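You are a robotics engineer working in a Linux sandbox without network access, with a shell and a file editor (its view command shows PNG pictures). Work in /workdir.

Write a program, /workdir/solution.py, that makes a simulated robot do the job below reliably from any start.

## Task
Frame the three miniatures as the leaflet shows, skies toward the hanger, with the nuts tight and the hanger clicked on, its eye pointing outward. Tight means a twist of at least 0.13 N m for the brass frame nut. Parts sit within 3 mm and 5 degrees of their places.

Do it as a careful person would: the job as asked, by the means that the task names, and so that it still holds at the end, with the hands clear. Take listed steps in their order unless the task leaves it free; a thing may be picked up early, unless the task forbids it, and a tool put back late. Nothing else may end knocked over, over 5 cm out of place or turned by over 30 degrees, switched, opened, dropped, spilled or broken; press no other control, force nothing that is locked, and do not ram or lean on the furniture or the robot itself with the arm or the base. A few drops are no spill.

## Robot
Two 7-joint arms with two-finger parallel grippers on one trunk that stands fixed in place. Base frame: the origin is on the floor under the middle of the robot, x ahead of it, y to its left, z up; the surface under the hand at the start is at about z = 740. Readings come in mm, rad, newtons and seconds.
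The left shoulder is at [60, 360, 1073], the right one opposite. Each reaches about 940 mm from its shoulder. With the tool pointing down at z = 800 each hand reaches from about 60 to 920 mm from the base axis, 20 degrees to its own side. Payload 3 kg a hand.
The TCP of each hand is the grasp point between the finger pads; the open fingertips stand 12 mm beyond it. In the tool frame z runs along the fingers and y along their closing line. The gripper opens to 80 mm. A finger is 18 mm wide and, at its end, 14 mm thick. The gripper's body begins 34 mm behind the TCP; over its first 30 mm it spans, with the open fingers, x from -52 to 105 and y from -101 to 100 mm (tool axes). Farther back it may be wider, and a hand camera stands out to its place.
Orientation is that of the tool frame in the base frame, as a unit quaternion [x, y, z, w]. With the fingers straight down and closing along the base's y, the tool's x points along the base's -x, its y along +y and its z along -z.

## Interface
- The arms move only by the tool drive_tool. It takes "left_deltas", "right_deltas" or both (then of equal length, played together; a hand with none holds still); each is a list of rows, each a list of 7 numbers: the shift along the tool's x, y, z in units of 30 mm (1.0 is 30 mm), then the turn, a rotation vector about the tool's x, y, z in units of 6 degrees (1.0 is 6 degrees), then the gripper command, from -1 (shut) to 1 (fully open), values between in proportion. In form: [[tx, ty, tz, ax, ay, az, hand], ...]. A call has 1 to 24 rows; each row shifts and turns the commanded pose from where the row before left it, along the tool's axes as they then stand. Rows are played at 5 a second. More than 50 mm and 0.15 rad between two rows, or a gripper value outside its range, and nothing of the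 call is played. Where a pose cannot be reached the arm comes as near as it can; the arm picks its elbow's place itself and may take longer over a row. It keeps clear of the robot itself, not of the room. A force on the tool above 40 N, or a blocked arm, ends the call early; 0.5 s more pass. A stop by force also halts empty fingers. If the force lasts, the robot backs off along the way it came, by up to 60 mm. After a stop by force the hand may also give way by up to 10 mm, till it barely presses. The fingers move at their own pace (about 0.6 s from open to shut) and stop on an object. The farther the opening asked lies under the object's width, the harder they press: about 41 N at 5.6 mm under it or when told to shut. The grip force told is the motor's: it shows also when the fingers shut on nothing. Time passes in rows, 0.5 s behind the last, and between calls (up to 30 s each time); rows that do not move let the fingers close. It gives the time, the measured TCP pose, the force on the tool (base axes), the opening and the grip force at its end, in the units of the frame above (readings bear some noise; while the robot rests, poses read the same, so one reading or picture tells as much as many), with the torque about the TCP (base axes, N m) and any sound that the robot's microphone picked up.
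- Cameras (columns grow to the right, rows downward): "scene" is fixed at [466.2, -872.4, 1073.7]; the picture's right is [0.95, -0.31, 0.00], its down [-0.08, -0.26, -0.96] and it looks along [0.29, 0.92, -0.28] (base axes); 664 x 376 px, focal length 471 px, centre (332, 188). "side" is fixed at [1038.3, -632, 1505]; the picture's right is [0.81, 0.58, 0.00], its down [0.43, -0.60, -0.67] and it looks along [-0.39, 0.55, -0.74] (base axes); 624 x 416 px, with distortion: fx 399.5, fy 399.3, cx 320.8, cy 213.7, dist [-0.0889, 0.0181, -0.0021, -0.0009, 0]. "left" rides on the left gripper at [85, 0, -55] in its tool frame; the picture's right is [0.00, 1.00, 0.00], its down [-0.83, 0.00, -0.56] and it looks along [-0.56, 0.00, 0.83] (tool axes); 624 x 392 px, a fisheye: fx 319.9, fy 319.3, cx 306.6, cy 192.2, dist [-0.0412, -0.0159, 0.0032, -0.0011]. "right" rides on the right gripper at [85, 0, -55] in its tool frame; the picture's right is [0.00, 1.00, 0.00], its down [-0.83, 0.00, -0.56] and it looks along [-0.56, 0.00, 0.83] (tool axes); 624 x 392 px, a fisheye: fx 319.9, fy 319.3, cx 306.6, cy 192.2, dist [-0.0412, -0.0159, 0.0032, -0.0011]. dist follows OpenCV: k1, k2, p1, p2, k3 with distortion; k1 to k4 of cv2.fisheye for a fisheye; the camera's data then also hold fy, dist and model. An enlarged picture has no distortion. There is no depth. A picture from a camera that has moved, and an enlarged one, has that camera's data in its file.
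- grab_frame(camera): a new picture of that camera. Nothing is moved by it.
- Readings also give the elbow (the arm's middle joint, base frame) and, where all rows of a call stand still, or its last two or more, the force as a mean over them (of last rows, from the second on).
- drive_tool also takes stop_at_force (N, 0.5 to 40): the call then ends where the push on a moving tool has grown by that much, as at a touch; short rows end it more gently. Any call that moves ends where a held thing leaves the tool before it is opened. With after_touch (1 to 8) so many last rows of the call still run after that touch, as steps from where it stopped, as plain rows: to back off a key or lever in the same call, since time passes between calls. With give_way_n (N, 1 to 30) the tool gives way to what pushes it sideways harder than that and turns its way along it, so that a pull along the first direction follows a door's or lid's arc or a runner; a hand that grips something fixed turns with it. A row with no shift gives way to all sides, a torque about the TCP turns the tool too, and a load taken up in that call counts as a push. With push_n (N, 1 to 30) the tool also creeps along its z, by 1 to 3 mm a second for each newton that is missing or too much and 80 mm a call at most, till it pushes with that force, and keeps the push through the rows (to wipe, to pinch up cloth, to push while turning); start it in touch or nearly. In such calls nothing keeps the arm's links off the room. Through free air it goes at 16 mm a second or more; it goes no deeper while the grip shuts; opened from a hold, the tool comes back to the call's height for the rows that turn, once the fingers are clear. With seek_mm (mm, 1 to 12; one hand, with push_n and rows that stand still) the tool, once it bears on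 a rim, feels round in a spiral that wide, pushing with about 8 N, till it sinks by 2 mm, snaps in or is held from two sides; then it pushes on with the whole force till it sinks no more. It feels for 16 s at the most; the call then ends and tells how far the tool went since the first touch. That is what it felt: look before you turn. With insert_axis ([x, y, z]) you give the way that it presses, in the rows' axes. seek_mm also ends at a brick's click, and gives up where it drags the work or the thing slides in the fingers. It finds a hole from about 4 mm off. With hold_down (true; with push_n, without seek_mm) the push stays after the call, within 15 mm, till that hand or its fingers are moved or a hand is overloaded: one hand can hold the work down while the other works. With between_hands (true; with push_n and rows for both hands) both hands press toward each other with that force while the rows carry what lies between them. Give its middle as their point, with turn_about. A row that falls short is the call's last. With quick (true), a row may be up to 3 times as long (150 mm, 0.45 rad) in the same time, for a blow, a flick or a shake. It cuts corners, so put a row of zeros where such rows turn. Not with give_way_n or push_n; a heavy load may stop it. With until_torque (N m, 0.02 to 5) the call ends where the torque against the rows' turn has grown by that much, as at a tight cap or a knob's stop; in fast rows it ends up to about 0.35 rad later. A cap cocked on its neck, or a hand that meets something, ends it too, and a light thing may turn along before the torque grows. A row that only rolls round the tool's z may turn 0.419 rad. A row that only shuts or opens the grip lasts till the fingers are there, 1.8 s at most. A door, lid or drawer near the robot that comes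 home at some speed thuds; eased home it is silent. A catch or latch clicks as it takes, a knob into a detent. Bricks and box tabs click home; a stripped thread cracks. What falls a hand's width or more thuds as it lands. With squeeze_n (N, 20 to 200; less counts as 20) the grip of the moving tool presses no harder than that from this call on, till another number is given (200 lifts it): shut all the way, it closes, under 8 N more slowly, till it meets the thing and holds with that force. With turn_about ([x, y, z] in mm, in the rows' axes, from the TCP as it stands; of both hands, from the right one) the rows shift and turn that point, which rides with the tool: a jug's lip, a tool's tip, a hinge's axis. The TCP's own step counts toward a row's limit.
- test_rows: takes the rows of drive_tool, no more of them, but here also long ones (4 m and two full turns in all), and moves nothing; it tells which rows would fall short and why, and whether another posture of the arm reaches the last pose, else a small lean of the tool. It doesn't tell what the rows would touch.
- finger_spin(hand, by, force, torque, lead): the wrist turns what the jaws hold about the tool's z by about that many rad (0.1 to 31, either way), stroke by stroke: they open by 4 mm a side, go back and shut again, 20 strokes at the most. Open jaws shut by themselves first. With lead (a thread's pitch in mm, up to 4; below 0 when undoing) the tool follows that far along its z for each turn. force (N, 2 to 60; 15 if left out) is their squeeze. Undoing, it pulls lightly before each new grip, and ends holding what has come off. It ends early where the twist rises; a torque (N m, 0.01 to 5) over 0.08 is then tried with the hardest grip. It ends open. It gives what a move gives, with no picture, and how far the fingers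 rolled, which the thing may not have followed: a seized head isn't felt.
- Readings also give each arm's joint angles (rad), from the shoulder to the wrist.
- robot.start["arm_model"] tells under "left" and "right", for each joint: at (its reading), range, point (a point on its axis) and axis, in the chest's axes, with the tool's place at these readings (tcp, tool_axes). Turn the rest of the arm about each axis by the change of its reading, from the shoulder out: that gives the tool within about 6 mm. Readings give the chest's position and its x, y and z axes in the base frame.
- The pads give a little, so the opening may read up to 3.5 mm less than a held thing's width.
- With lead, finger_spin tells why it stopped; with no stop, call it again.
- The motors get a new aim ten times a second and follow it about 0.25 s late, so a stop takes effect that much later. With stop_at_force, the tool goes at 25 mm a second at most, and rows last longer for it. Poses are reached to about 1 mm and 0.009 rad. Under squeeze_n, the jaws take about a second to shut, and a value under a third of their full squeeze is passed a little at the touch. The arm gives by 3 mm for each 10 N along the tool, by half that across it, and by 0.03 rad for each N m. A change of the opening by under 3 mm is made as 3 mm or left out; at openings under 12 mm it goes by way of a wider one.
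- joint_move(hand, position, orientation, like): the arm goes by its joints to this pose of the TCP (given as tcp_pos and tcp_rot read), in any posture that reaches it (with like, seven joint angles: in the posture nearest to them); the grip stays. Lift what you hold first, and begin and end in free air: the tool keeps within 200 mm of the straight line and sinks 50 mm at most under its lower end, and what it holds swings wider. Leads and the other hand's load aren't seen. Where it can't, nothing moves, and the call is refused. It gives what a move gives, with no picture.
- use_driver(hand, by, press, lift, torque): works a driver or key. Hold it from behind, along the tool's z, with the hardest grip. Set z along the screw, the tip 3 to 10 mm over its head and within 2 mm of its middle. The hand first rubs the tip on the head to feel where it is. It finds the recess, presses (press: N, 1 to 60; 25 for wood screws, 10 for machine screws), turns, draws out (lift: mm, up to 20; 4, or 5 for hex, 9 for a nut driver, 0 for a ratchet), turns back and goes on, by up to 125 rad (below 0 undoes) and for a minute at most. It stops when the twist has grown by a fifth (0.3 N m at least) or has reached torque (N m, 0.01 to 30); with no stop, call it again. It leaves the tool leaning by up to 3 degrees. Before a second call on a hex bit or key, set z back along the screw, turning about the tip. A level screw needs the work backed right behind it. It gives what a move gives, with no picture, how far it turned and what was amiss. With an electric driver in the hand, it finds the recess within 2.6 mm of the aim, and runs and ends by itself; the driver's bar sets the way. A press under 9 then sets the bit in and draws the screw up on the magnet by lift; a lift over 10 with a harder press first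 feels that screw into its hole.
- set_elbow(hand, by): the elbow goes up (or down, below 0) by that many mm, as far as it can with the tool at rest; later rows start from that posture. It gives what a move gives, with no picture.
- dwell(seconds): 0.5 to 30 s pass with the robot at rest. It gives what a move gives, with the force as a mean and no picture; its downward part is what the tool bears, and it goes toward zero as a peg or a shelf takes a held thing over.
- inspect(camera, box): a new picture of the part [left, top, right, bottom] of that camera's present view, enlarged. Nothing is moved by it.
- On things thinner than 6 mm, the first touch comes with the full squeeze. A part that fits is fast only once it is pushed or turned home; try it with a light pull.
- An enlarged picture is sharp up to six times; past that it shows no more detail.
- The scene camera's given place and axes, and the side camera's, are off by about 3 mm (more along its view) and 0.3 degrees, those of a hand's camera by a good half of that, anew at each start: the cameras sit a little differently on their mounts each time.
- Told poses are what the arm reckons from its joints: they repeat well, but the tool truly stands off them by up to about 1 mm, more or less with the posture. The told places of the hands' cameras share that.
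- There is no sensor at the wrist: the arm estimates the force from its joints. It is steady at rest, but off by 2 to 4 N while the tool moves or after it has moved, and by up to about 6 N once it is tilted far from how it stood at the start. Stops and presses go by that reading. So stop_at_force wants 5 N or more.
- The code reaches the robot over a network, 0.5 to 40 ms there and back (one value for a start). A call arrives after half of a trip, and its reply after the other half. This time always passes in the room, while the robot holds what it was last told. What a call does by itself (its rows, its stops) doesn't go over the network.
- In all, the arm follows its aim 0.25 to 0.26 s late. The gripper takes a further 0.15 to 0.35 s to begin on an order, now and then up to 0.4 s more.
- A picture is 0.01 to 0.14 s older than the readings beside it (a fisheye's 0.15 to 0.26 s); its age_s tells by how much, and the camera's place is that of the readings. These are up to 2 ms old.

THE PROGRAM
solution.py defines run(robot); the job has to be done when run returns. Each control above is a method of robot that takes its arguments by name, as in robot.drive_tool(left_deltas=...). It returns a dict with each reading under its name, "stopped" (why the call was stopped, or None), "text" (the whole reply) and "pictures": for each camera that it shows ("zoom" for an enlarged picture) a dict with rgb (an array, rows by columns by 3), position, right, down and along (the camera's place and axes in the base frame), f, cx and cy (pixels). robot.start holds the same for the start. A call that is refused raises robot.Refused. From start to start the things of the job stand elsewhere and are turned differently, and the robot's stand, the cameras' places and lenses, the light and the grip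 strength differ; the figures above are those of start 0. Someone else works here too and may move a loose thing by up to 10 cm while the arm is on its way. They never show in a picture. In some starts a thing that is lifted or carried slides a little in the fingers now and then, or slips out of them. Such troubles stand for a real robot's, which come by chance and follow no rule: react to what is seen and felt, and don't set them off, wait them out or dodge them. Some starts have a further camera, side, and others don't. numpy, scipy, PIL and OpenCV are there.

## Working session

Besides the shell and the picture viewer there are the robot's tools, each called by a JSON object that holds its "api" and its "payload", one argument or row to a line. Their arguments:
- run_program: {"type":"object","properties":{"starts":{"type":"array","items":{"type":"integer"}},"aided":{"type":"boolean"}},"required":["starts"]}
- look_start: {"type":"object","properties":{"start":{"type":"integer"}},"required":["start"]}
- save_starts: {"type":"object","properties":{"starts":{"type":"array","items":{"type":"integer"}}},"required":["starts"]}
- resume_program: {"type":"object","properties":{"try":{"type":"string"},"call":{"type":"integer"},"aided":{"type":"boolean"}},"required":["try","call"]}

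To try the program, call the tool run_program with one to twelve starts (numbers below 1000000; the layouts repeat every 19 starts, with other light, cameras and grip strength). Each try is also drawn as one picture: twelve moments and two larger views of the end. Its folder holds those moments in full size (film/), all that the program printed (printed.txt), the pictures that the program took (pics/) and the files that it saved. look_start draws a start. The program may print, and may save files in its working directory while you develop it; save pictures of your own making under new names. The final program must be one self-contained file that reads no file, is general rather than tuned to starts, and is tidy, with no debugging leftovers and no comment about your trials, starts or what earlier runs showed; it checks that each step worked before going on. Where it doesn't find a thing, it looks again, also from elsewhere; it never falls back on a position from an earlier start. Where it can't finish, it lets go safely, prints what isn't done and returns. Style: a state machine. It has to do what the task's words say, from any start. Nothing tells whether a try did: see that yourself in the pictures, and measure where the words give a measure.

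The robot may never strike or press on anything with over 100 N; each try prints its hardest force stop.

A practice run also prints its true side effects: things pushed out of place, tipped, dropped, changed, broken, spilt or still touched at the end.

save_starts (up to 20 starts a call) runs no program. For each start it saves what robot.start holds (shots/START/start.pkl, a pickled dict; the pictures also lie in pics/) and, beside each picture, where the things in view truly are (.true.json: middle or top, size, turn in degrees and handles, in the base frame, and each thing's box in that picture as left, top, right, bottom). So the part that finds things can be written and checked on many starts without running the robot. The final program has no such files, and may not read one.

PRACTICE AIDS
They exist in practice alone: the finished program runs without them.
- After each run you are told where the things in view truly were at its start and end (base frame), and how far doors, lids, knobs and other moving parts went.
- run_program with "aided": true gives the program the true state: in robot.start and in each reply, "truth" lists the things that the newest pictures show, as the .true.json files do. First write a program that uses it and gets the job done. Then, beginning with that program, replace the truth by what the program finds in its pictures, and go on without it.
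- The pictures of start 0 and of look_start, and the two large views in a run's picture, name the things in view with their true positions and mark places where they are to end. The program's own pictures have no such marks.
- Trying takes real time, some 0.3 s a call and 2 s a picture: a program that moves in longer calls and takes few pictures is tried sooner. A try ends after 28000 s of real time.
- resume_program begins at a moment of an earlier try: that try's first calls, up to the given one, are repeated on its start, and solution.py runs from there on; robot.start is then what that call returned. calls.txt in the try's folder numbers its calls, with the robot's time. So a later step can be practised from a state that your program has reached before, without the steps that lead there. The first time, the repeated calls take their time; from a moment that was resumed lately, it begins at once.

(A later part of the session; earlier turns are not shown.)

```bash
cd /workdir && ls && wc -l src/* && cat src/a_geometry.py src/b_parts.py
```

```text
dev
pics
runs
shots
solution.py
src
start0
  125 src/a_geometry.py
  220 src/b_parts.py
  176 src/c_fitting.py
  324 src/d_finding.py
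  209 src/e_arm.py
  330 src/f_planning.py
  437 src/g_job.py
 1821 total
import contextlib
import copy
import itertools
from dataclasses import dataclass, replace

import cv2
import numpy as np
from scipy.ndimage import grey_closing
from scipy.spatial.transform import Rotation


# ------------------------------------------------------------------ geometry
# A pose is a 4 x 4 matrix. Lengths are in mm, angles in degrees.

def shift(x=0.0, y=0.0, z=0.0):
    pose = np.eye(4)
    pose[:3, 3] = x, y, z
    return pose


def turn(x=0.0, y=0.0, z=0.0):
    """The pose that turns by a rotation vector."""
    pose = np.eye(4)
    pose[:3, :3] = cv2.Rodrigues(np.radians([x, y, z]))[0]
    return pose


def lying(x, y, z, yaw):
    return shift(x, y, z) @ turn(z=yaw)


def inverse(pose):
    return np.linalg.inv(pose)


def moved(pose, points):
    return np.asarray(points, float) @ pose[:3, :3].T + pose[:3, 3]


def rotation_vector(pose):
    return Rotation.from_matrix(pose[:3, :3]).as_rotvec(degrees=True)


def yaw_of(pose):
    return float(np.degrees(np.arctan2(-pose[0, 1], pose[1, 1])))


def lean_of(pose):
    return float(np.degrees(np.arccos(min(1.0, abs(pose[2, 2])))))


def tip_of(pose):
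    """How far a thing is from upright."""
    return lean_of(pose) if pose[2, 2] > 0 else 180 - lean_of(pose)


def roll_of(pose):
    """How far the y axis, along which the fingers close, is from level."""
    return float(np.degrees(np.arcsin(min(1.0, abs(pose[2, 1])))))


def levelled(pose):
    return lying(*pose[:3, 3], yaw_of(pose))


def wrapped(angle, period=360.0):
    return (angle + period / 2) % period - period / 2


def apart(a, b):
    """How far two poses are apart when seen from above."""
    return float(np.hypot(*(a[:2, 3] - b[:2, 3])))


def box(x, y, z):
    """A box as its two corners; each side is a (low, high) pair or a size about zero."""
    return np.array([s if isinstance(s, tuple) else (-s / 2, s / 2) for s in (x, y, z)], float).T


def corners(solid):
    return np.array(list(itertools.product(*solid.T)))


def grid(xs, ys, z):
    return np.stack([*np.meshgrid(xs, ys, indexing="ij"), np.full((len(xs), len(ys)), z)], axis=-1)


def outline(points, z):
    """The edges of a closed level polygon."""
    ring = np.array([(x, y, z) for x, y in points], float)
    return list(zip(ring, np.roll(ring, -1, axis=0)))


def rectangle(length, width, z):
    x, y = length / 2, width / 2
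    return outline([(x, y), (-x, y), (-x, -y), (x, -y)], z)


def circle(x, y, z, diameter, sides=24):
    angles = np.arange(sides) * 2 * np.pi / sides
    radius = diameter / 2 / np.cos(np.pi / sides)
    return outline(zip(x + radius * np.cos(angles), y + radius * np.sin(angles)), z)


def hidden(points, eye, pose, solids, margin):
    """Which points the boxes at that pose, grown by the margin, hide from the eye."""
    back = inverse(pose)
    points, eye = moved(back, points), moved(back, eye)
    rays = eye - points + 1e-9
    covered = np.zeros(len(points), bool)
    for low, high in solids:
        a, b = (low - margin - points) / rays, (high + margin - points) / rays
        enter, leave = np.minimum(a, b).max(axis=1), np.maximum(a, b).min(axis=1)
        covered |= (enter < leave) & (leave > 0) & (enter < 1)
    return covered


FINGERS_DOWN = turn(y=180)


def tool_pose(x, y, z, yaw=0.0, tilt=0.0):
    """Fingers down, closing along y at yaw 0; a positive tilt raises the camera's side."""
    return lying(x, y, z, yaw) @ FINGERS_DOWN @ turn(y=tilt)



# ------------------------------------------------------------------ the kit and the hand

class Shape:
    """The boxes that a thing fills, and points along its edges. Posts are upright cylinders,
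    (x, y, diameter, bottom, top), whose sides show as edges only where a look grazes them."""

    def __init__(self, solids, edges, posts=(), spacing=2.0):
        lines = [(a, b, (0, 0)) for a, b in edges]
        for (x, y, diameter, *heights), angle in itertools.product(posts, np.radians(range(0, 360, 10))):
            outward = np.array([np.cos(angle), np.sin(angle)])
            lines.append((*[(*((x, y) + outward * diameter / 2), z) for z in heights], outward))
        rows = []
        for start, end, outward in lines:
            way = np.subtract(end, start)
            length = np.linalg.norm(way)
            shares = np.linspace(0, 1, max(1, int(length / spacing)) + 2)[1:-1]
            rows += [(*(start + share * way), *(way / length), *outward) for share in shares]
        self.solids = solids
        self.points, self.tangents, self.outward = np.split(np.array(rows), [3, 6], axis=1)

    def lengthwise(self):
        return np.abs(self.tangents[:, 0]) > 0.7

    def bounds(self, margin):
        points = np.r_[self.points, np.reshape(self.solids, (-1, 3))]
        return np.array([points.min(axis=0) - margin, points.max(axis=0) + margin])

    def skin(self):
        """Points on its edges, its corners and its top faces."""
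        tops = [grid(*(np.arange(low[k] + 4, high[k], 8) for k in (0, 1)), high[2]) for low, high in self.solids]
        return np.concatenate([self.points, *map(corners, self.solids), *(top.reshape(-1, 3) for top in tops)])

    def covered(self, other, pose):
        """This shape, hidden where the other one lies on it."""
        shape = copy.copy(self)
        shape.solids = self.solids + [np.sort(moved(pose, solid), axis=0) for solid in other.solids]
        return shape

    def joined(self, other, pose):
        shape = self.covered(other, pose)
        shape.points = np.r_[self.points, moved(pose, other.points)]
        shape.tangents = np.r_[self.tangents, other.tangents @ pose[:3, :3].T]
        shape.outward = np.r_[self.outward, other.outward @ pose[:2, :2].T]
        return shape


def mirrored(solids, axis):
    """The boxes together with their mirror images."""
    flip = np.where(np.arange(3) == axis, -1, 1)
    return [*solids, *(np.sort(solid * flip, axis=0) for solid in solids)]


def cylinder(x, y, diameter, z):
    """Boxes that nearly fill an upright cylinder."""
    return [box(diameter * np.cos(angle), diameter * np.sin(angle), z) + (x, y, 0)
            for angle in np.radians([15, 30, 45, 60, 75])]


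def flat_shape(bottom, top):
    return Shape([box(79.85, 55.9, (0, top))], rectangle(79.85, 55.9, top) + rectangle(79.85, 55.9, bottom))


def spacer_shape():
    solids = [box((32, 39.95), 55.95, (0, 3.9)), box(79.9, (21, 27.97), (0, 3.9))]
    edges = [rectangle(*size, z) for size in ((79.9, 55.95), (64, 42)) for z in (0.5, 3.9)]
    return Shape(mirrored(solids[:1], 0) + mirrored(solids[1:], 1), sum(edges, []))


def bar_shape():
    solids = [box(56, 18, (0, 7.5)), box(131.8, 25.9, (7.5, 11.9)), box(70.5, 25.9, (7.5, 16.85))]
    edges = rectangle(56, 18, 0) + rectangle(131.8, 25.9, 7.5) + rectangle(70.5, 25.9, 16.85)
    for side in (-1, 1):
        edges += [np.add(edge, (side * 50.575, 0, 0)) for edge in rectangle(30.65, 25.9, 11.9)]
    return Shape(solids, edges)


def rail_shape():
    holes = circle(76, 0, 9.9, 7.5, 16) + circle(-76, 0, 9.9, 7.5, 16)
    return Shape([box(273.8, 29.9, (0, 9.9))], rectangle(273.8, 29.9, 9.9) + holes)


def nut_shape():
    head = circle(0, 0, 13, 19.6, 48) + circle(0, 0, 13, 6.6) + circle(0, 0, 4.4, 20.4)
    boss = circle(0, 0, 0, 12.8) + circle(0, 0, 0, 6.6)
    solids = cylinder(0, 0, 20, (4, 12.5)) + cylinder(0, 0, 13, (0, 13))
    return Shape(solids, head + boss, [(0, 0, 21, 4.4, 12.5)], 1.5)


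def hanger_shape():
    cap = circle(0, 0, 12, 18, 48) + circle(0, 0, 9.2, 18, 32) + circle(0, 0, 0.5, 18, 48) + circle(0, 0, 0, 8.6)
    eye = circle(18, 0, 3, 19.6, 48) + circle(18, 0, 3, 13.85, 36)
    return Shape(cylinder(0, 0, 18, (0, 12)) + cylinder(18, 0, 19, (0, 3)), cap + eye, [(0, 0, 18, 0, 11)], 1)


def frame_shape():
    top, pocket, channel, half_width, end = 21.85, 40.72, 28.58, 28.84, 123.5
    rim, teeth = [(channel, -end)], [-end]
    for y in sorted(POCKETS):
        low, high = y - half_width, y + half_width
        rim += [(channel, low), (pocket, low), (pocket, high), (channel, high)]
        teeth += [low, high]
    rim, teeth = rim + [(channel, end)], teeth + [end]
    edges = outline(rim + [(-x, -y) for x, y in rim], top)
    edges += rectangle(131.6, 273.9, top) + rectangle(131.6, 273.9, 0)
    edges += outline([(66, -15.9), (95.9, -15.9), (95.9, 15.9), (66, 15.9)], 9.7)[:3]
    side = [box((pocket, 65.8), 273.9, (0, top))]
    side += [box((channel, pocket), span, (0, top)) for span in zip(teeth[::2], teeth[1::2])]
    solids = mirrored(side, 0) + mirrored([box(131.6, (end, 136.95), (0, top))], 1)
    solids += [box(90, 260, (0, 10)), box((60, 95.9), 31.8, (0, 9.7)), box((79, 85), 6, (0, 19))]
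    solids += [box(4, 4, (0, STUD_TOP)) + (x, y, 0) for x, y in STUDS]
    return Shape(solids, edges, [(x, y, 6, 22, 40) for x, y in STUDS], 3)


def post_shape(diameter, length, bevel, edges=()):
    """A stud or peg with a bevelled tip, from the middle of that tip."""
    solids = cylinder(0, 0, diameter, (-length, -bevel)) + cylinder(0, 0, diameter - 2, (-length, 0))
    tip = circle(0, 0, 0, diameter - 2) + circle(0, 0, -bevel, diameter)
    return Shape(solids, tip + list(edges), [(0, 0, diameter, -length, -2)], 0.7)


@dataclass(eq=False)
class Kind:
    name: str
    shape: Shape
    count: int
    period: float            # it looks the same after this turn; 0 if it is round
    swatches: list           # points on it, each with its tint less the table's
    width: float = 56.0      # between the fingers
    tips: float = 0.0        # how high above its underside the fingertips hold it
    lead_in: float = 0.0     # how high above its seat it first meets the frame
    slack: float = 3.0       # how high above its seat it may seem to stop and yet be in
    tilts: tuple = (0, 4, 8, 12)  # of the hand that seats it
    slides: tuple = (0,)     # of the grip along it
    standoff: float = 55.0   # from how far above the grip it is looked at
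    tumble: tuple = (55, 25)  # how far it may come to lie turned about its x and y after a fall

    def __post_init__(self):
        self.radius = np.hypot(*self.shape.points[:, :2].T).max()
        self.swing = np.degrees(4 / self.radius) if self.period else 0  # moves its rim by 4 mm
        self.skin = self.shape.skin()


TABLE = 740.0
POCKETS = (76, 0, -76)
STUDS = ((51, 76), (-51, -76), (-51, 76), (51, -76))
STUD_TOP = 42.0
STUD = post_shape(6.0, 9, 1.5)
PEG = post_shape(8.0, 9, 1.1)


def miniature(name, sky, ground):
    swatches = [((30, 0, 5), sky), ((-30, 0, 5), ground)]
    return Kind(f"{name} miniature", TILE, 1, 360, swatches, tips=0.5, lead_in=12)


TILE = flat_shape(0.45, 4.95)
WALNUT, BEECH, CREAM = (0.39, -0.03, -0.14), (0.33, -0.12, 0.03), (0.17, 0.11)
BRASS, STEEL = (0.37, -0.7), (0.15, 0.2)
PINK = miniature("pink", (0.46, 0.43), (0.12, 0.19))
BLUE = miniature("blue", (-0.27, 0.63), (-0.19, -0.3))
ORANGE = miniature("orange", (0.87, -0.27), (0.38, 0.16))
SPACER = Kind("spacer", spacer_shape(), 3, 180, [((x, 0, 4), CREAM) for x in (-36, 36)], tips=0.2, lead_in=7)
PANE = Kind("pane", flat_shape(0.7, 2.8), 3, 180, [], tips=-0.2, lead_in=3)
BAR = Kind("bar", bar_shape(), 4, 180, [((x, 0, 11), WALNUT) for x in (-50, 0, 50)], width=26, tips=9,
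           lead_in=8, tilts=(0, 8, 16), slides=(0, 15), tumble=(180, 20))
RAIL = Kind("rail", rail_shape(), 2, 180, [((x, 0, 10), WALNUT) for x in (-120, -40, 40, 120)], width=30,
            tips=2.5, lead_in=20, slack=2.2, tilts=(0, 6), standoff=110, tumble=(45, 9))
NUT = Kind("nut", nut_shape(), 4, 0, [((x, 0, 13), BRASS) for x in (-6.5, 6.5)], width=21, tips=3,
           lead_in=10, slack=7.8, tilts=(0,), tumble=(180, 0))
HANGER = Kind("hanger", hanger_shape(), 1, 360, [((0, 0, 12), STEEL)], width=18, tips=3, lead_in=9,
              slack=8.4, tilts=(0,), tumble=(180, 45))
FRAME = Kind("frame", frame_shape(), 1, 360, standoff=110,
             swatches=[((x, side * y, z), BEECH) for x, y, z in ((-20, 131, 22), (20, 131, 22), (88, 8, 10))
                       for side in (-1, 1)])
FLATS = (PINK, BLUE, ORANGE, SPACER, PANE)
KINDS = (FRAME, RAIL, BAR, *FLATS, NUT, HANGER)
# Where the fingers, closing along its x, may take a part that has tumbled, and how wide it is there.
PIVOTS = {NUT: [((0, 0, 8.5), 21)], HANGER: [((9.4, 0, 5), 36.8)],
          BAR: [*(((0, 0, z), 70.5) for z in range(18, 25)), ((0, 0, 0), 56)]}
NUT_PITCH, HANGER_TOP = 1.0, 12.0
TIGHT = 0.13  # N m

# The leaflet's steps: each part with its seat in the frame, whose x points to the hanger.
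LEAFLET = ([(kind, shift(0, y, 10)) for kind, y in zip((PINK, BLUE, ORANGE), POCKETS)]
           + [(SPACER, shift(0, y, 15)) for y in POCKETS]
           + [(PANE, shift(0, y, 19)) for y in POCKETS]
           + [(BAR, shift(0, y, 14.2)) for y in (114, 38, -38, -114)]
           + [(RAIL, lying(x, 0, 22, 90)) for x in (51, -51)]
           + [(NUT, shift(x, y, 32)) for x, y in STUDS]
           + [(HANGER, shift(81.9, 0, 10))])

FINGERTIP, OPEN = 12.4, 80.0
LONG_REACH = (0, 8, 16, 24, 30, 36, 40)  # tilts of the hand that lengthen its reach
SWING = (-33, -16, 0, 16, 32, 48)        # tilts at which its fingers still get down to the table
HAND_BODY = [box((-40, 36), 210, (-150, -31)), box((-56, 36), 210, (-150, -51)),
             *(box((32, x), 58, (-150, z)) for x, z in ((78, -41), (93, -50), (116, -66)))]  # with its camera


def finger_shape(gap):
    edges = [((8.24, 1.5, 9.84), (8.24, 12.5, 9.84)), ((8.77, 9.51, 6.2), (8.77, 9.51, -5.8)),
             ((8.81, 14.39, 5.2), (8.81, 14.46, -5.8)), ((8.0, 8.1, -6.06), (-8.0, 8.1, -6.06)),
             ((-8.41, 1.0, -5.87), (-8.41, 7.5, -5.87)), ((9.08, 16.72, -7.8), (9.78, 21.98, -16.8)),
             ((-9.2, 9.06, -7.8), (-10.01, 14.28, -16.8))]
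    return Shape([], [[(x, side * (gap / 2 + y - 0.05), z) for x, y, z in edge]
                      for edge in edges for side in (-1, 1)], spacing=0.7)


def hand_blockers(gap):
    """What the hand hides from its own camera."""
    finger = [box(20, (-1, 15.5), (-12, 13)), box(22, (8, 23), (-16, -4)), box(24, (13, 30), (-42, -12))]
    return [box((-45, 23), 200, (-100, -32.5))] + mirrored(np.add(finger, (0, gap / 2, 0)), 1)


def hand_solids(gap, tip=FINGERTIP):
    """The room that the hand takes up."""
    finger = [box(13, (0, 14.5), (0, tip)), box(18, (0, 14.5), (-40, tip - 2.4)),
              box(20, (0, 22), (-40, -7)), box(22, (0, 29), (-40, -17))]
    return HAND_BODY + mirrored(np.add(finger, (0, gap / 2, 0)), 1)
```

```bash
cd /workdir && cat src/f_planning.py
```

```text
# ------------------------------------------------------------------ what lies where

def frame_with(seated, add):
    """The frame as far as it is built; add is Shape.joined or Shape.covered."""
    shape, swatches = FRAME.shape, FRAME.swatches
    for kind, seat in seated:
        if kind not in FLATS:
            shape, swatches = add(shape, kind.shape, seat), FRAME.swatches[-2:]
    return replace(FRAME, shape=shape, swatches=swatches)


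class Scene:
    """What is known of the table: the frame, the parts in it, the loose ones and the free room."""

    def __init__(self):
        self.frame = self.room = self.clutter = self.leaflet = None
        self.seated, self.loose, self.doubted = [], [], []

    def parts(self, but=None):
        return [thing for thing in self.seated_things() + self.loose if thing is not but]

    def seated_things(self):
        return [Thing(kind, self.frame.pose @ seat) for kind, seat in self.seated]

    def update(self, top, wanted):
        """Take in a new view of the whole table, on which the wanted kinds of parts should lie."""
        frames = top.find(frame_with(self.seated, Shape.joined), 1)
        if not frames:
            raise Setback("the frame is not to be seen")
        self.frame, self.loose = replace(frames[0], kind=FRAME), [thing for thing in self.loose if thing.astray]
        for kind in KINDS:
            count = wanted.count(kind) - sum(thing.kind is kind for thing in self.loose)
            if count > 0:
                self.loose += top.find(kind, count, self.parts(), self.doubted)
        log("survey", frames[0].merit, *[(t.kind.name[:4], *np.round(t.pose[:3, 3]).astype(int).tolist(), round(yaw_of(t.pose)), round(float(getattr(t, "merit", 9)), 2)) for t in frames + self.loose])  # DEV
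        table = top.bare.copy()
        for thing in self.loose:
            if thing.kind not in FLATS:
                rows, columns = top.cells(moved(thing.pose, corners(thing.kind.shape.bounds(14))))
                cv2.fillConvexPoly(table, cv2.convexHull(np.c_[columns, rows]), 1)
        self.room = cv2.distanceTransform(np.pad(table[1:-1, 1:-1], 1), cv2.DIST_L2, 3) * top.PITCH
        self.clutter = top.points[::4, ::4][table[::4, ::4] == 0] - (0, 0, 2)
        # What hides the far part of the table is taken to be the leaflet, which leans back.
        columns = np.flatnonzero(table.any(axis=0))[::7]
        rows = grey_closing(len(table) - 1 - table[::-1, columns].argmax(axis=0), 13)
        feet = [top.points[row, column, :2] for row, column in zip(rows, columns)
                if row + 6 < len(table) and top.source[row + 6, column] >= 0]
        self.leaflet = np.reshape([(x + back, y + aside, TABLE + 1.75 * back) for x, y in feet
                                   for back in range(0, 130, 6) for aside in (-15, 15)], (-1, 3))

    def obstacles(self, but=None):
        """Points on all that a hand could run into, but for one loose part."""
        things = [self.frame, *self.parts(but)]
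        return np.concatenate([self.leaflet, *(moved(thing.pose, thing.kind.skin) for thing in things)])

    def blockers(self, margin=0.0):
        """The frame and the parts in it, as they stand in the way of a view."""
        return [(thing.pose, np.add(thing.kind.shape.solids, [[-margin], [margin]]))
                for thing in (self.frame, *self.seated_things())]

    def room_at(self, points):
        """How far the bare table stretches round each of the points."""
        return self.room[TopView.cells(points)]


def touches(pose, solids, points, margin):
    """Whether the boxes at that pose come nearer to one of the points than the margin."""
    local, solids = moved(inverse(pose), points), np.add(solids, [[-margin], [margin]])
    local = local[((local > solids[:, 0].min(axis=0)) & (local < solids[:, 1].max(axis=0))).all(axis=1)]
    return any(((local > low) & (local < high)).all(axis=1).any() for low, high in solids)


def hand_fits(tool, gap, obstacles, margin):
    """Whether the hand has room; its fingertips may come down to what the gripped thing lies on."""
    lowest = tool[2, 3] + (HAND_BODY * tool[2, :3]).min(axis=1).sum(axis=1).min()
    solids = hand_solids(gap, tip=FINGERTIP - 1.2 - max(margin, 0))
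    return lowest > TABLE + 4 and not touches(tool, solids, obstacles, margin)


def opening_for(tool, width, obstacles, margin):
    """How far the fingers have room to open round a thing of that width; 0 if they have none."""
    openings = (min(width + play, OPEN) for play in (12, 7, 3))
    return next((opening for opening in openings if hand_fits(tool, opening, obstacles, margin)), 0)


# ------------------------------------------------------------------ planning

@dataclass
class Grip:
    pose: np.ndarray  # of the tool, in the thing's axes
    width: float
    cost: float
    shove: np.ndarray = None  # how far the shut fingers slide the thing, instead of taking it


@dataclass
class Pick:
    arm: Arm
    thing: Thing
    grip: Grip

    @property
    def tool(self):
        return self.thing.pose @ self.grip.pose


def grip_at(x, y, tips, yaw, tilt, width, cost=0):
    """The grip whose pads bear on the thing at x, y and reach down to the height of tips."""
    cos, sin = np.cos(np.radians(tilt)), abs(np.sin(np.radians(tilt)))
    back = FINGERTIP + (6.5 * sin - 5) / cos
    return Grip(tool_pose(x, y, tips + 5, yaw, tilt) @ shift(z=-back), width, cost + abs(tilt))


def either_way(values):
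    return sorted({sign * value for value in values for sign in (1, -1)})


def grips_on(kind, tilts):
    return [grip_at(slide, 0, kind.tips, yaw, tilt, kind.width, abs(slide) / 3) for slide in either_way(kind.slides)
            for yaw in range(0, 360, 15 if kind is NUT else 180) for tilt in either_way(tilts)]


def is_tumbled(thing):
    return tip_of(thing.pose) > 58 and max(thing.kind.tumble) > 90


def is_steep(thing):
    return tip_of(thing.pose) > 20 and not is_tumbled(thing)


def nearer_level(thing, grip):
    """The grip turned so that it closes nearly level, with neither finger higher on the thing."""
    roll = np.clip(np.degrees((thing.pose @ grip.pose)[2, 1]), -17, 17)
    deeper = grip.width / 2 * abs(np.sin(np.radians(roll)))
    return Grip(grip.pose @ shift(z=10) @ turn(x=roll) @ shift(z=deeper - 10), grip.width, grip.cost + abs(roll))


def grips_to_fetch(thing):
    """Grips that will do for carrying a part to a handier place."""
    kind = thing.kind
    if is_tumbled(thing):
        return grips_to_right(thing)
    grips = grips_on(kind, LONG_REACH[:3] if kind in FLATS else LONG_REACH)
    if thing.astray and kind.radius > 40:
        slides = either_way([0.25 * kind.radius, 0.5 * kind.radius])
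        grips += [Grip(shift(slide) @ grip.pose, grip.width, grip.cost + abs(slide) / 2)
                  for slide in slides for grip in grips]
    for tilt in either_way(LONG_REACH):
        if kind is BAR:
            grips += [grip_at(0, 0, 12.5, yaw, tilt, 70.5, 15) for yaw in (90, -90)]
        if kind is HANGER:
            grips += [grip_at(0, 0, 4, yaw, tilt, kind.width, 5) for yaw in range(15, 360, 30)]
    grips += [nearer_level(thing, grip) for grip in grips if roll_of(thing.pose @ grip.pose) > 3]
    return [grip for grip in grips if roll_of(thing.pose @ grip.pose) < 10 + 3 * kind.tips]


def grips_to_right(thing):
    """Grips on a part that lies on its side or its top; they cost what a swing leaves undone."""
    kind, grips = thing.kind, []
    if kind is NUT:
        axis = np.degrees(np.arctan2(thing.pose[1, 2], thing.pose[0, 2]))
        yaws = axis + np.arange(0, 360, 15 if tip_of(thing.pose) > 160 else 180)
    else:
        yaws = [yaw_of(thing.pose @ turn(z=yaw)) for yaw in (90, -90)]
    lowest = moved(thing.pose, kind.skin)[:, 2].min()
    for yaw, tilt in itertools.product(yaws, SWING):
        for point, width in PIVOTS[kind]:
            x, y, z = moved(thing.pose, point)
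            tool = grip_at(x, y, max(z - 7, lowest + 1.5), yaw, tilt, width).pose
            pose = inverse(thing.pose) @ shift(*6 * tool[:2, 2]) @ tool
            if not touches(pose, hand_solids(width + 3), kind.skin, 0.3):
                grips.append(Grip(pose, width, tip_of(resting(kind, pose))))
                break
    return grips


def grips_to_shove(thing, way):
    """The shut fingers on top of a part, to slide it that way."""
    points = moved(thing.pose, thing.kind.skin)
    top = points[:, 2].max()
    x, y, _ = points[points[:, 2] > top - 5].mean(axis=0) if is_steep(thing) else thing.middle
    grips = [grip_at(x, y, top, yaw_of(thing.pose) + yaw, tilt, 0) for yaw in range(0, 360, 90) for tilt in SWING]
    return [Grip(inverse(thing.pose) @ grip.pose, 0, grip.cost, way) for grip in grips]


def resting(kind, grip):
    """The pose, over the origin of a table, in which a level grip puts a part down nearest to upright."""
    tools = [tool_pose(0, 0, 0, tilt=tilt) for tilt in range(SWING[0], SWING[-1] + 1)]
    tool = max(tools, key=lambda tool: tool[2, :3] @ grip[2, :3])
    pose = tool @ inverse(grip)
    points = np.r_[moved(pose, kind.skin), moved(tool, corners(box(13, 0, (0, FINGERTIP - 1))))]
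    return shift(*-pose[:2, 3], -points[:, 2].min()) @ pose


def settled(pose):
    """How a part that is let go on the table comes to lie."""
    return lying(*pose[:2, 3], TABLE, yaw_of(pose)) if tip_of(pose) < 45 else pose


class Planner:
    """Chooses which hand takes which thing, how it grips it and where it puts it."""

    def __init__(self, scene, arms):
        self.scene, self.arms = scene, arms

    def admits(self, tool, gap, obstacles, margin):
        return hand_fits(tool, gap, obstacles, margin) and not touches(tool, HAND_BODY, self.scene.clutter, 3)

    def seating(self, arm, grip, steps, spare):
        """The easiest of the steps for a part in that grip, as (cost, step, turn of the part)."""
        obstacles, options = self.scene.obstacles(), []
        for step in steps:
            kind, seat = step
            for yaw in range(0, 360, kind.period or 30):
                tool = self.scene.frame.pose @ seat @ turn(z=yaw) @ grip
                if arm.reaches(tool, spare):
                    options.append((arm.effort(tool), step, yaw, tool))
        for cost, step, yaw, tool in sorted(options, key=lambda option: option[0]):
            rolls = range(0, 360, 20) if step[0] is NUT else [0]
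            if (hand_fits(tool, step[0].width + 5, obstacles, 0.3 if spare > 10 else -2) and not any(
                    touches(tool @ turn(z=roll), HAND_BODY, self.scene.leaflet, spare / 3) for roll in rolls)):
                return cost, step, yaw
        return None

    def ways_to_seat(self, steps, spare=18):
        """All (cost, arm, grip) with which one of the steps, which take like parts, can be done."""
        kind = steps[0][0]
        for arm, grip in itertools.product(self.arms, grips_on(kind, kind.tilts)):
            seating = self.seating(arm, grip.pose, steps, spare)
            if seating:
                yield grip.cost + seating[0], arm, grip

    def ways_with(self, grips):
        return [(grip.cost, arm, grip) for arm in self.arms for grip in grips]

    def pick(self, things, ways, margin, spare, shunned=()):
        """The easiest of the ways to take one of the things, away from tool poses that failed."""
        options = []
        for thing, (cost, arm, grip) in itertools.product(things, ways):
            pick = Pick(arm, thing, grip)
            if arm.reaches(pick.tool, spare):
                cost += arm.effort(pick.tool) + 2 * roll_of(pick.tool) + apart(thing.pose, self.scene.frame.pose) / 10
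                cost += sum(30 if np.abs(tool - pick.tool)[:3, :3].max() < 0.4 else 15
                            for tool in shunned if apart(tool, pick.tool) < 9)
                options.append((cost, pick))
        obstacles = {thing: self.scene.obstacles(but=thing) for thing in things}
        for _, pick in sorted(options, key=lambda option: option[0]):
            if self.admits(pick.tool, min(pick.grip.width + 3, OPEN), obstacles[pick.thing], margin):
                return pick
        return None

    def spot(self, arm, kind, grip, now, ways, keep_free):
        """The tool's pose for putting a part down on a bare place near where the tool is now; if there
        are ways to seat the part, on a place from where that can go on."""
        obstacles, rest = np.r_[self.scene.obstacles(), keep_free], resting(kind, grip.pose)
        places = grid(np.arange(320, 800, 14), np.arange(-600, 600, 14), TABLE).reshape(-1, 3)
        places = places[self.scene.room_at(places) > 20]
        reach = [np.hypot(*(places - other.shoulder)[:, :2].T) for other in {arm, *(way[1] for way in ways)}]
        costs = np.maximum(np.max(reach, axis=0), 660) + 0.4 * np.hypot(*(places - now[:3, 3])[:, :2].T)
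        options = [(cost + yaw ** 2 / 60, place, yaw) for cost, place in zip(costs, places)
                   for yaw in range(-150, 181, 30)]
        for _, place, yaw in sorted(options, key=lambda option: option[0]):
            pose = lying(*place, yaw_of(now) + yaw) @ rest
            if (self.scene.room_at(moved(pose, kind.shape.points[::4])).min() > 10
                    and arm.reaches(pose @ grip.pose, 15)
                    and not touches(pose, [kind.shape.bounds(0)], obstacles, 11)
                    and self.admits(pose @ grip.pose, grip.width + 12, obstacles, -2.5)
                    and (not ways or self.is_handy(Thing(kind, settled(pose)), ways))):
                return pose @ grip.pose
        return None

    def is_handy(self, thing, ways):
        if is_tumbled(thing):
            ways = self.ways_with([grip for grip in grips_to_right(thing) if grip.cost < tip_of(thing.pose) - 60])
        return self.pick([thing], ways, margin=3, spare=16) is not None

    def way_to_shove(self, thing):
        """A steep part goes up onto what it leans on, any other to where it is least hemmed in."""
        if is_steep(thing):
            return -30 * thing.pose[:2, 2] / np.hypot(*thing.pose[:2, 2])
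        low, high = thing.kind.shape.bounds(0)
        floor = moved(thing.pose, thing.kind.skin)[:, 2].min()
        around = np.r_[self.scene.obstacles(but=thing), self.scene.clutter]
        around = around[around[:, 2] > floor + 2]

        def crowding(way):
            points = moved(inverse(shift(*way) @ thing.pose), around)
            return np.exp(-np.linalg.norm(points - np.clip(points, low, high), axis=1) / 10).sum()

        return min((25 * turn(z=yaw)[:2, 0] for yaw in range(0, 360, 30)), key=crowding)

    def lane(self, steps):
        """Points on the way along which the frame has yet to be drawn."""
        return np.concatenate([moved(shift(-way) @ self.scene.frame.pose, FRAME.shape.points[::3])
                               for way in np.linspace(0, 1.15 * self.distance_to_draw(steps), 5)])

    def distance_to_draw(self, steps):
        """How much nearer the frame has to come for all the steps to be within reach."""
        scene, distance = copy.copy(self.scene), 0
        scene.loose = []
        for step in steps:
            while distance < 300 and not any(Planner(scene, self.arms).ways_to_seat([step])):
                distance += 5
                scene.frame = Thing(FRAME, shift(-distance) @ self.scene.frame.pose)
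        return distance + 12 if distance else 0

    def room_to_draw(self, distance):
        """How far, up to that distance, the frame can be drawn and leave a finger's room, and what stops it."""
        for way in range(15, distance + 5, 5):
            for thing in self.scene.loose:
                points = moved(thing.pose, thing.kind.shape.points)
                if touches(shift(-way - 18) @ self.scene.frame.pose, FRAME.shape.solids, points, 3):
                    return way - 5, thing
        return distance, None

    def grips_on_frame(self, handles):
        """The frame is taken by an end wall, or by a seated part of a kind that may serve as a handle."""
        bars = [seat[1, 3] for kind, seat in self.scene.seated if kind is BAR]
        grips = [grip_at(-12, y, 15, yaw, tilt, 13.5, 13) for y in (130.2, -130.2) for yaw in (0, 180)
                 for tilt in either_way(LONG_REACH) if all(abs(y - bar) > 30 for bar in bars)]
        return grips + [Grip(seat @ grip.pose, grip.width, grip.cost + 2 * abs(seat[1, 3]))
                        for kind, seat in self.scene.seated if kind in handles
                        for grip in grips_on(kind, LONG_REACH)]

    def is_ready_for_bars(self, steps):
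        """Whether the frame can stay where it is while bars keep the fingers from its end walls."""
        rails = [step for step in steps if step[0] is RAIL]
        return any(self.ways_to_seat(rails)) and all(any(self.ways_to_seat([step])) for step in steps[:BAR.count])
```

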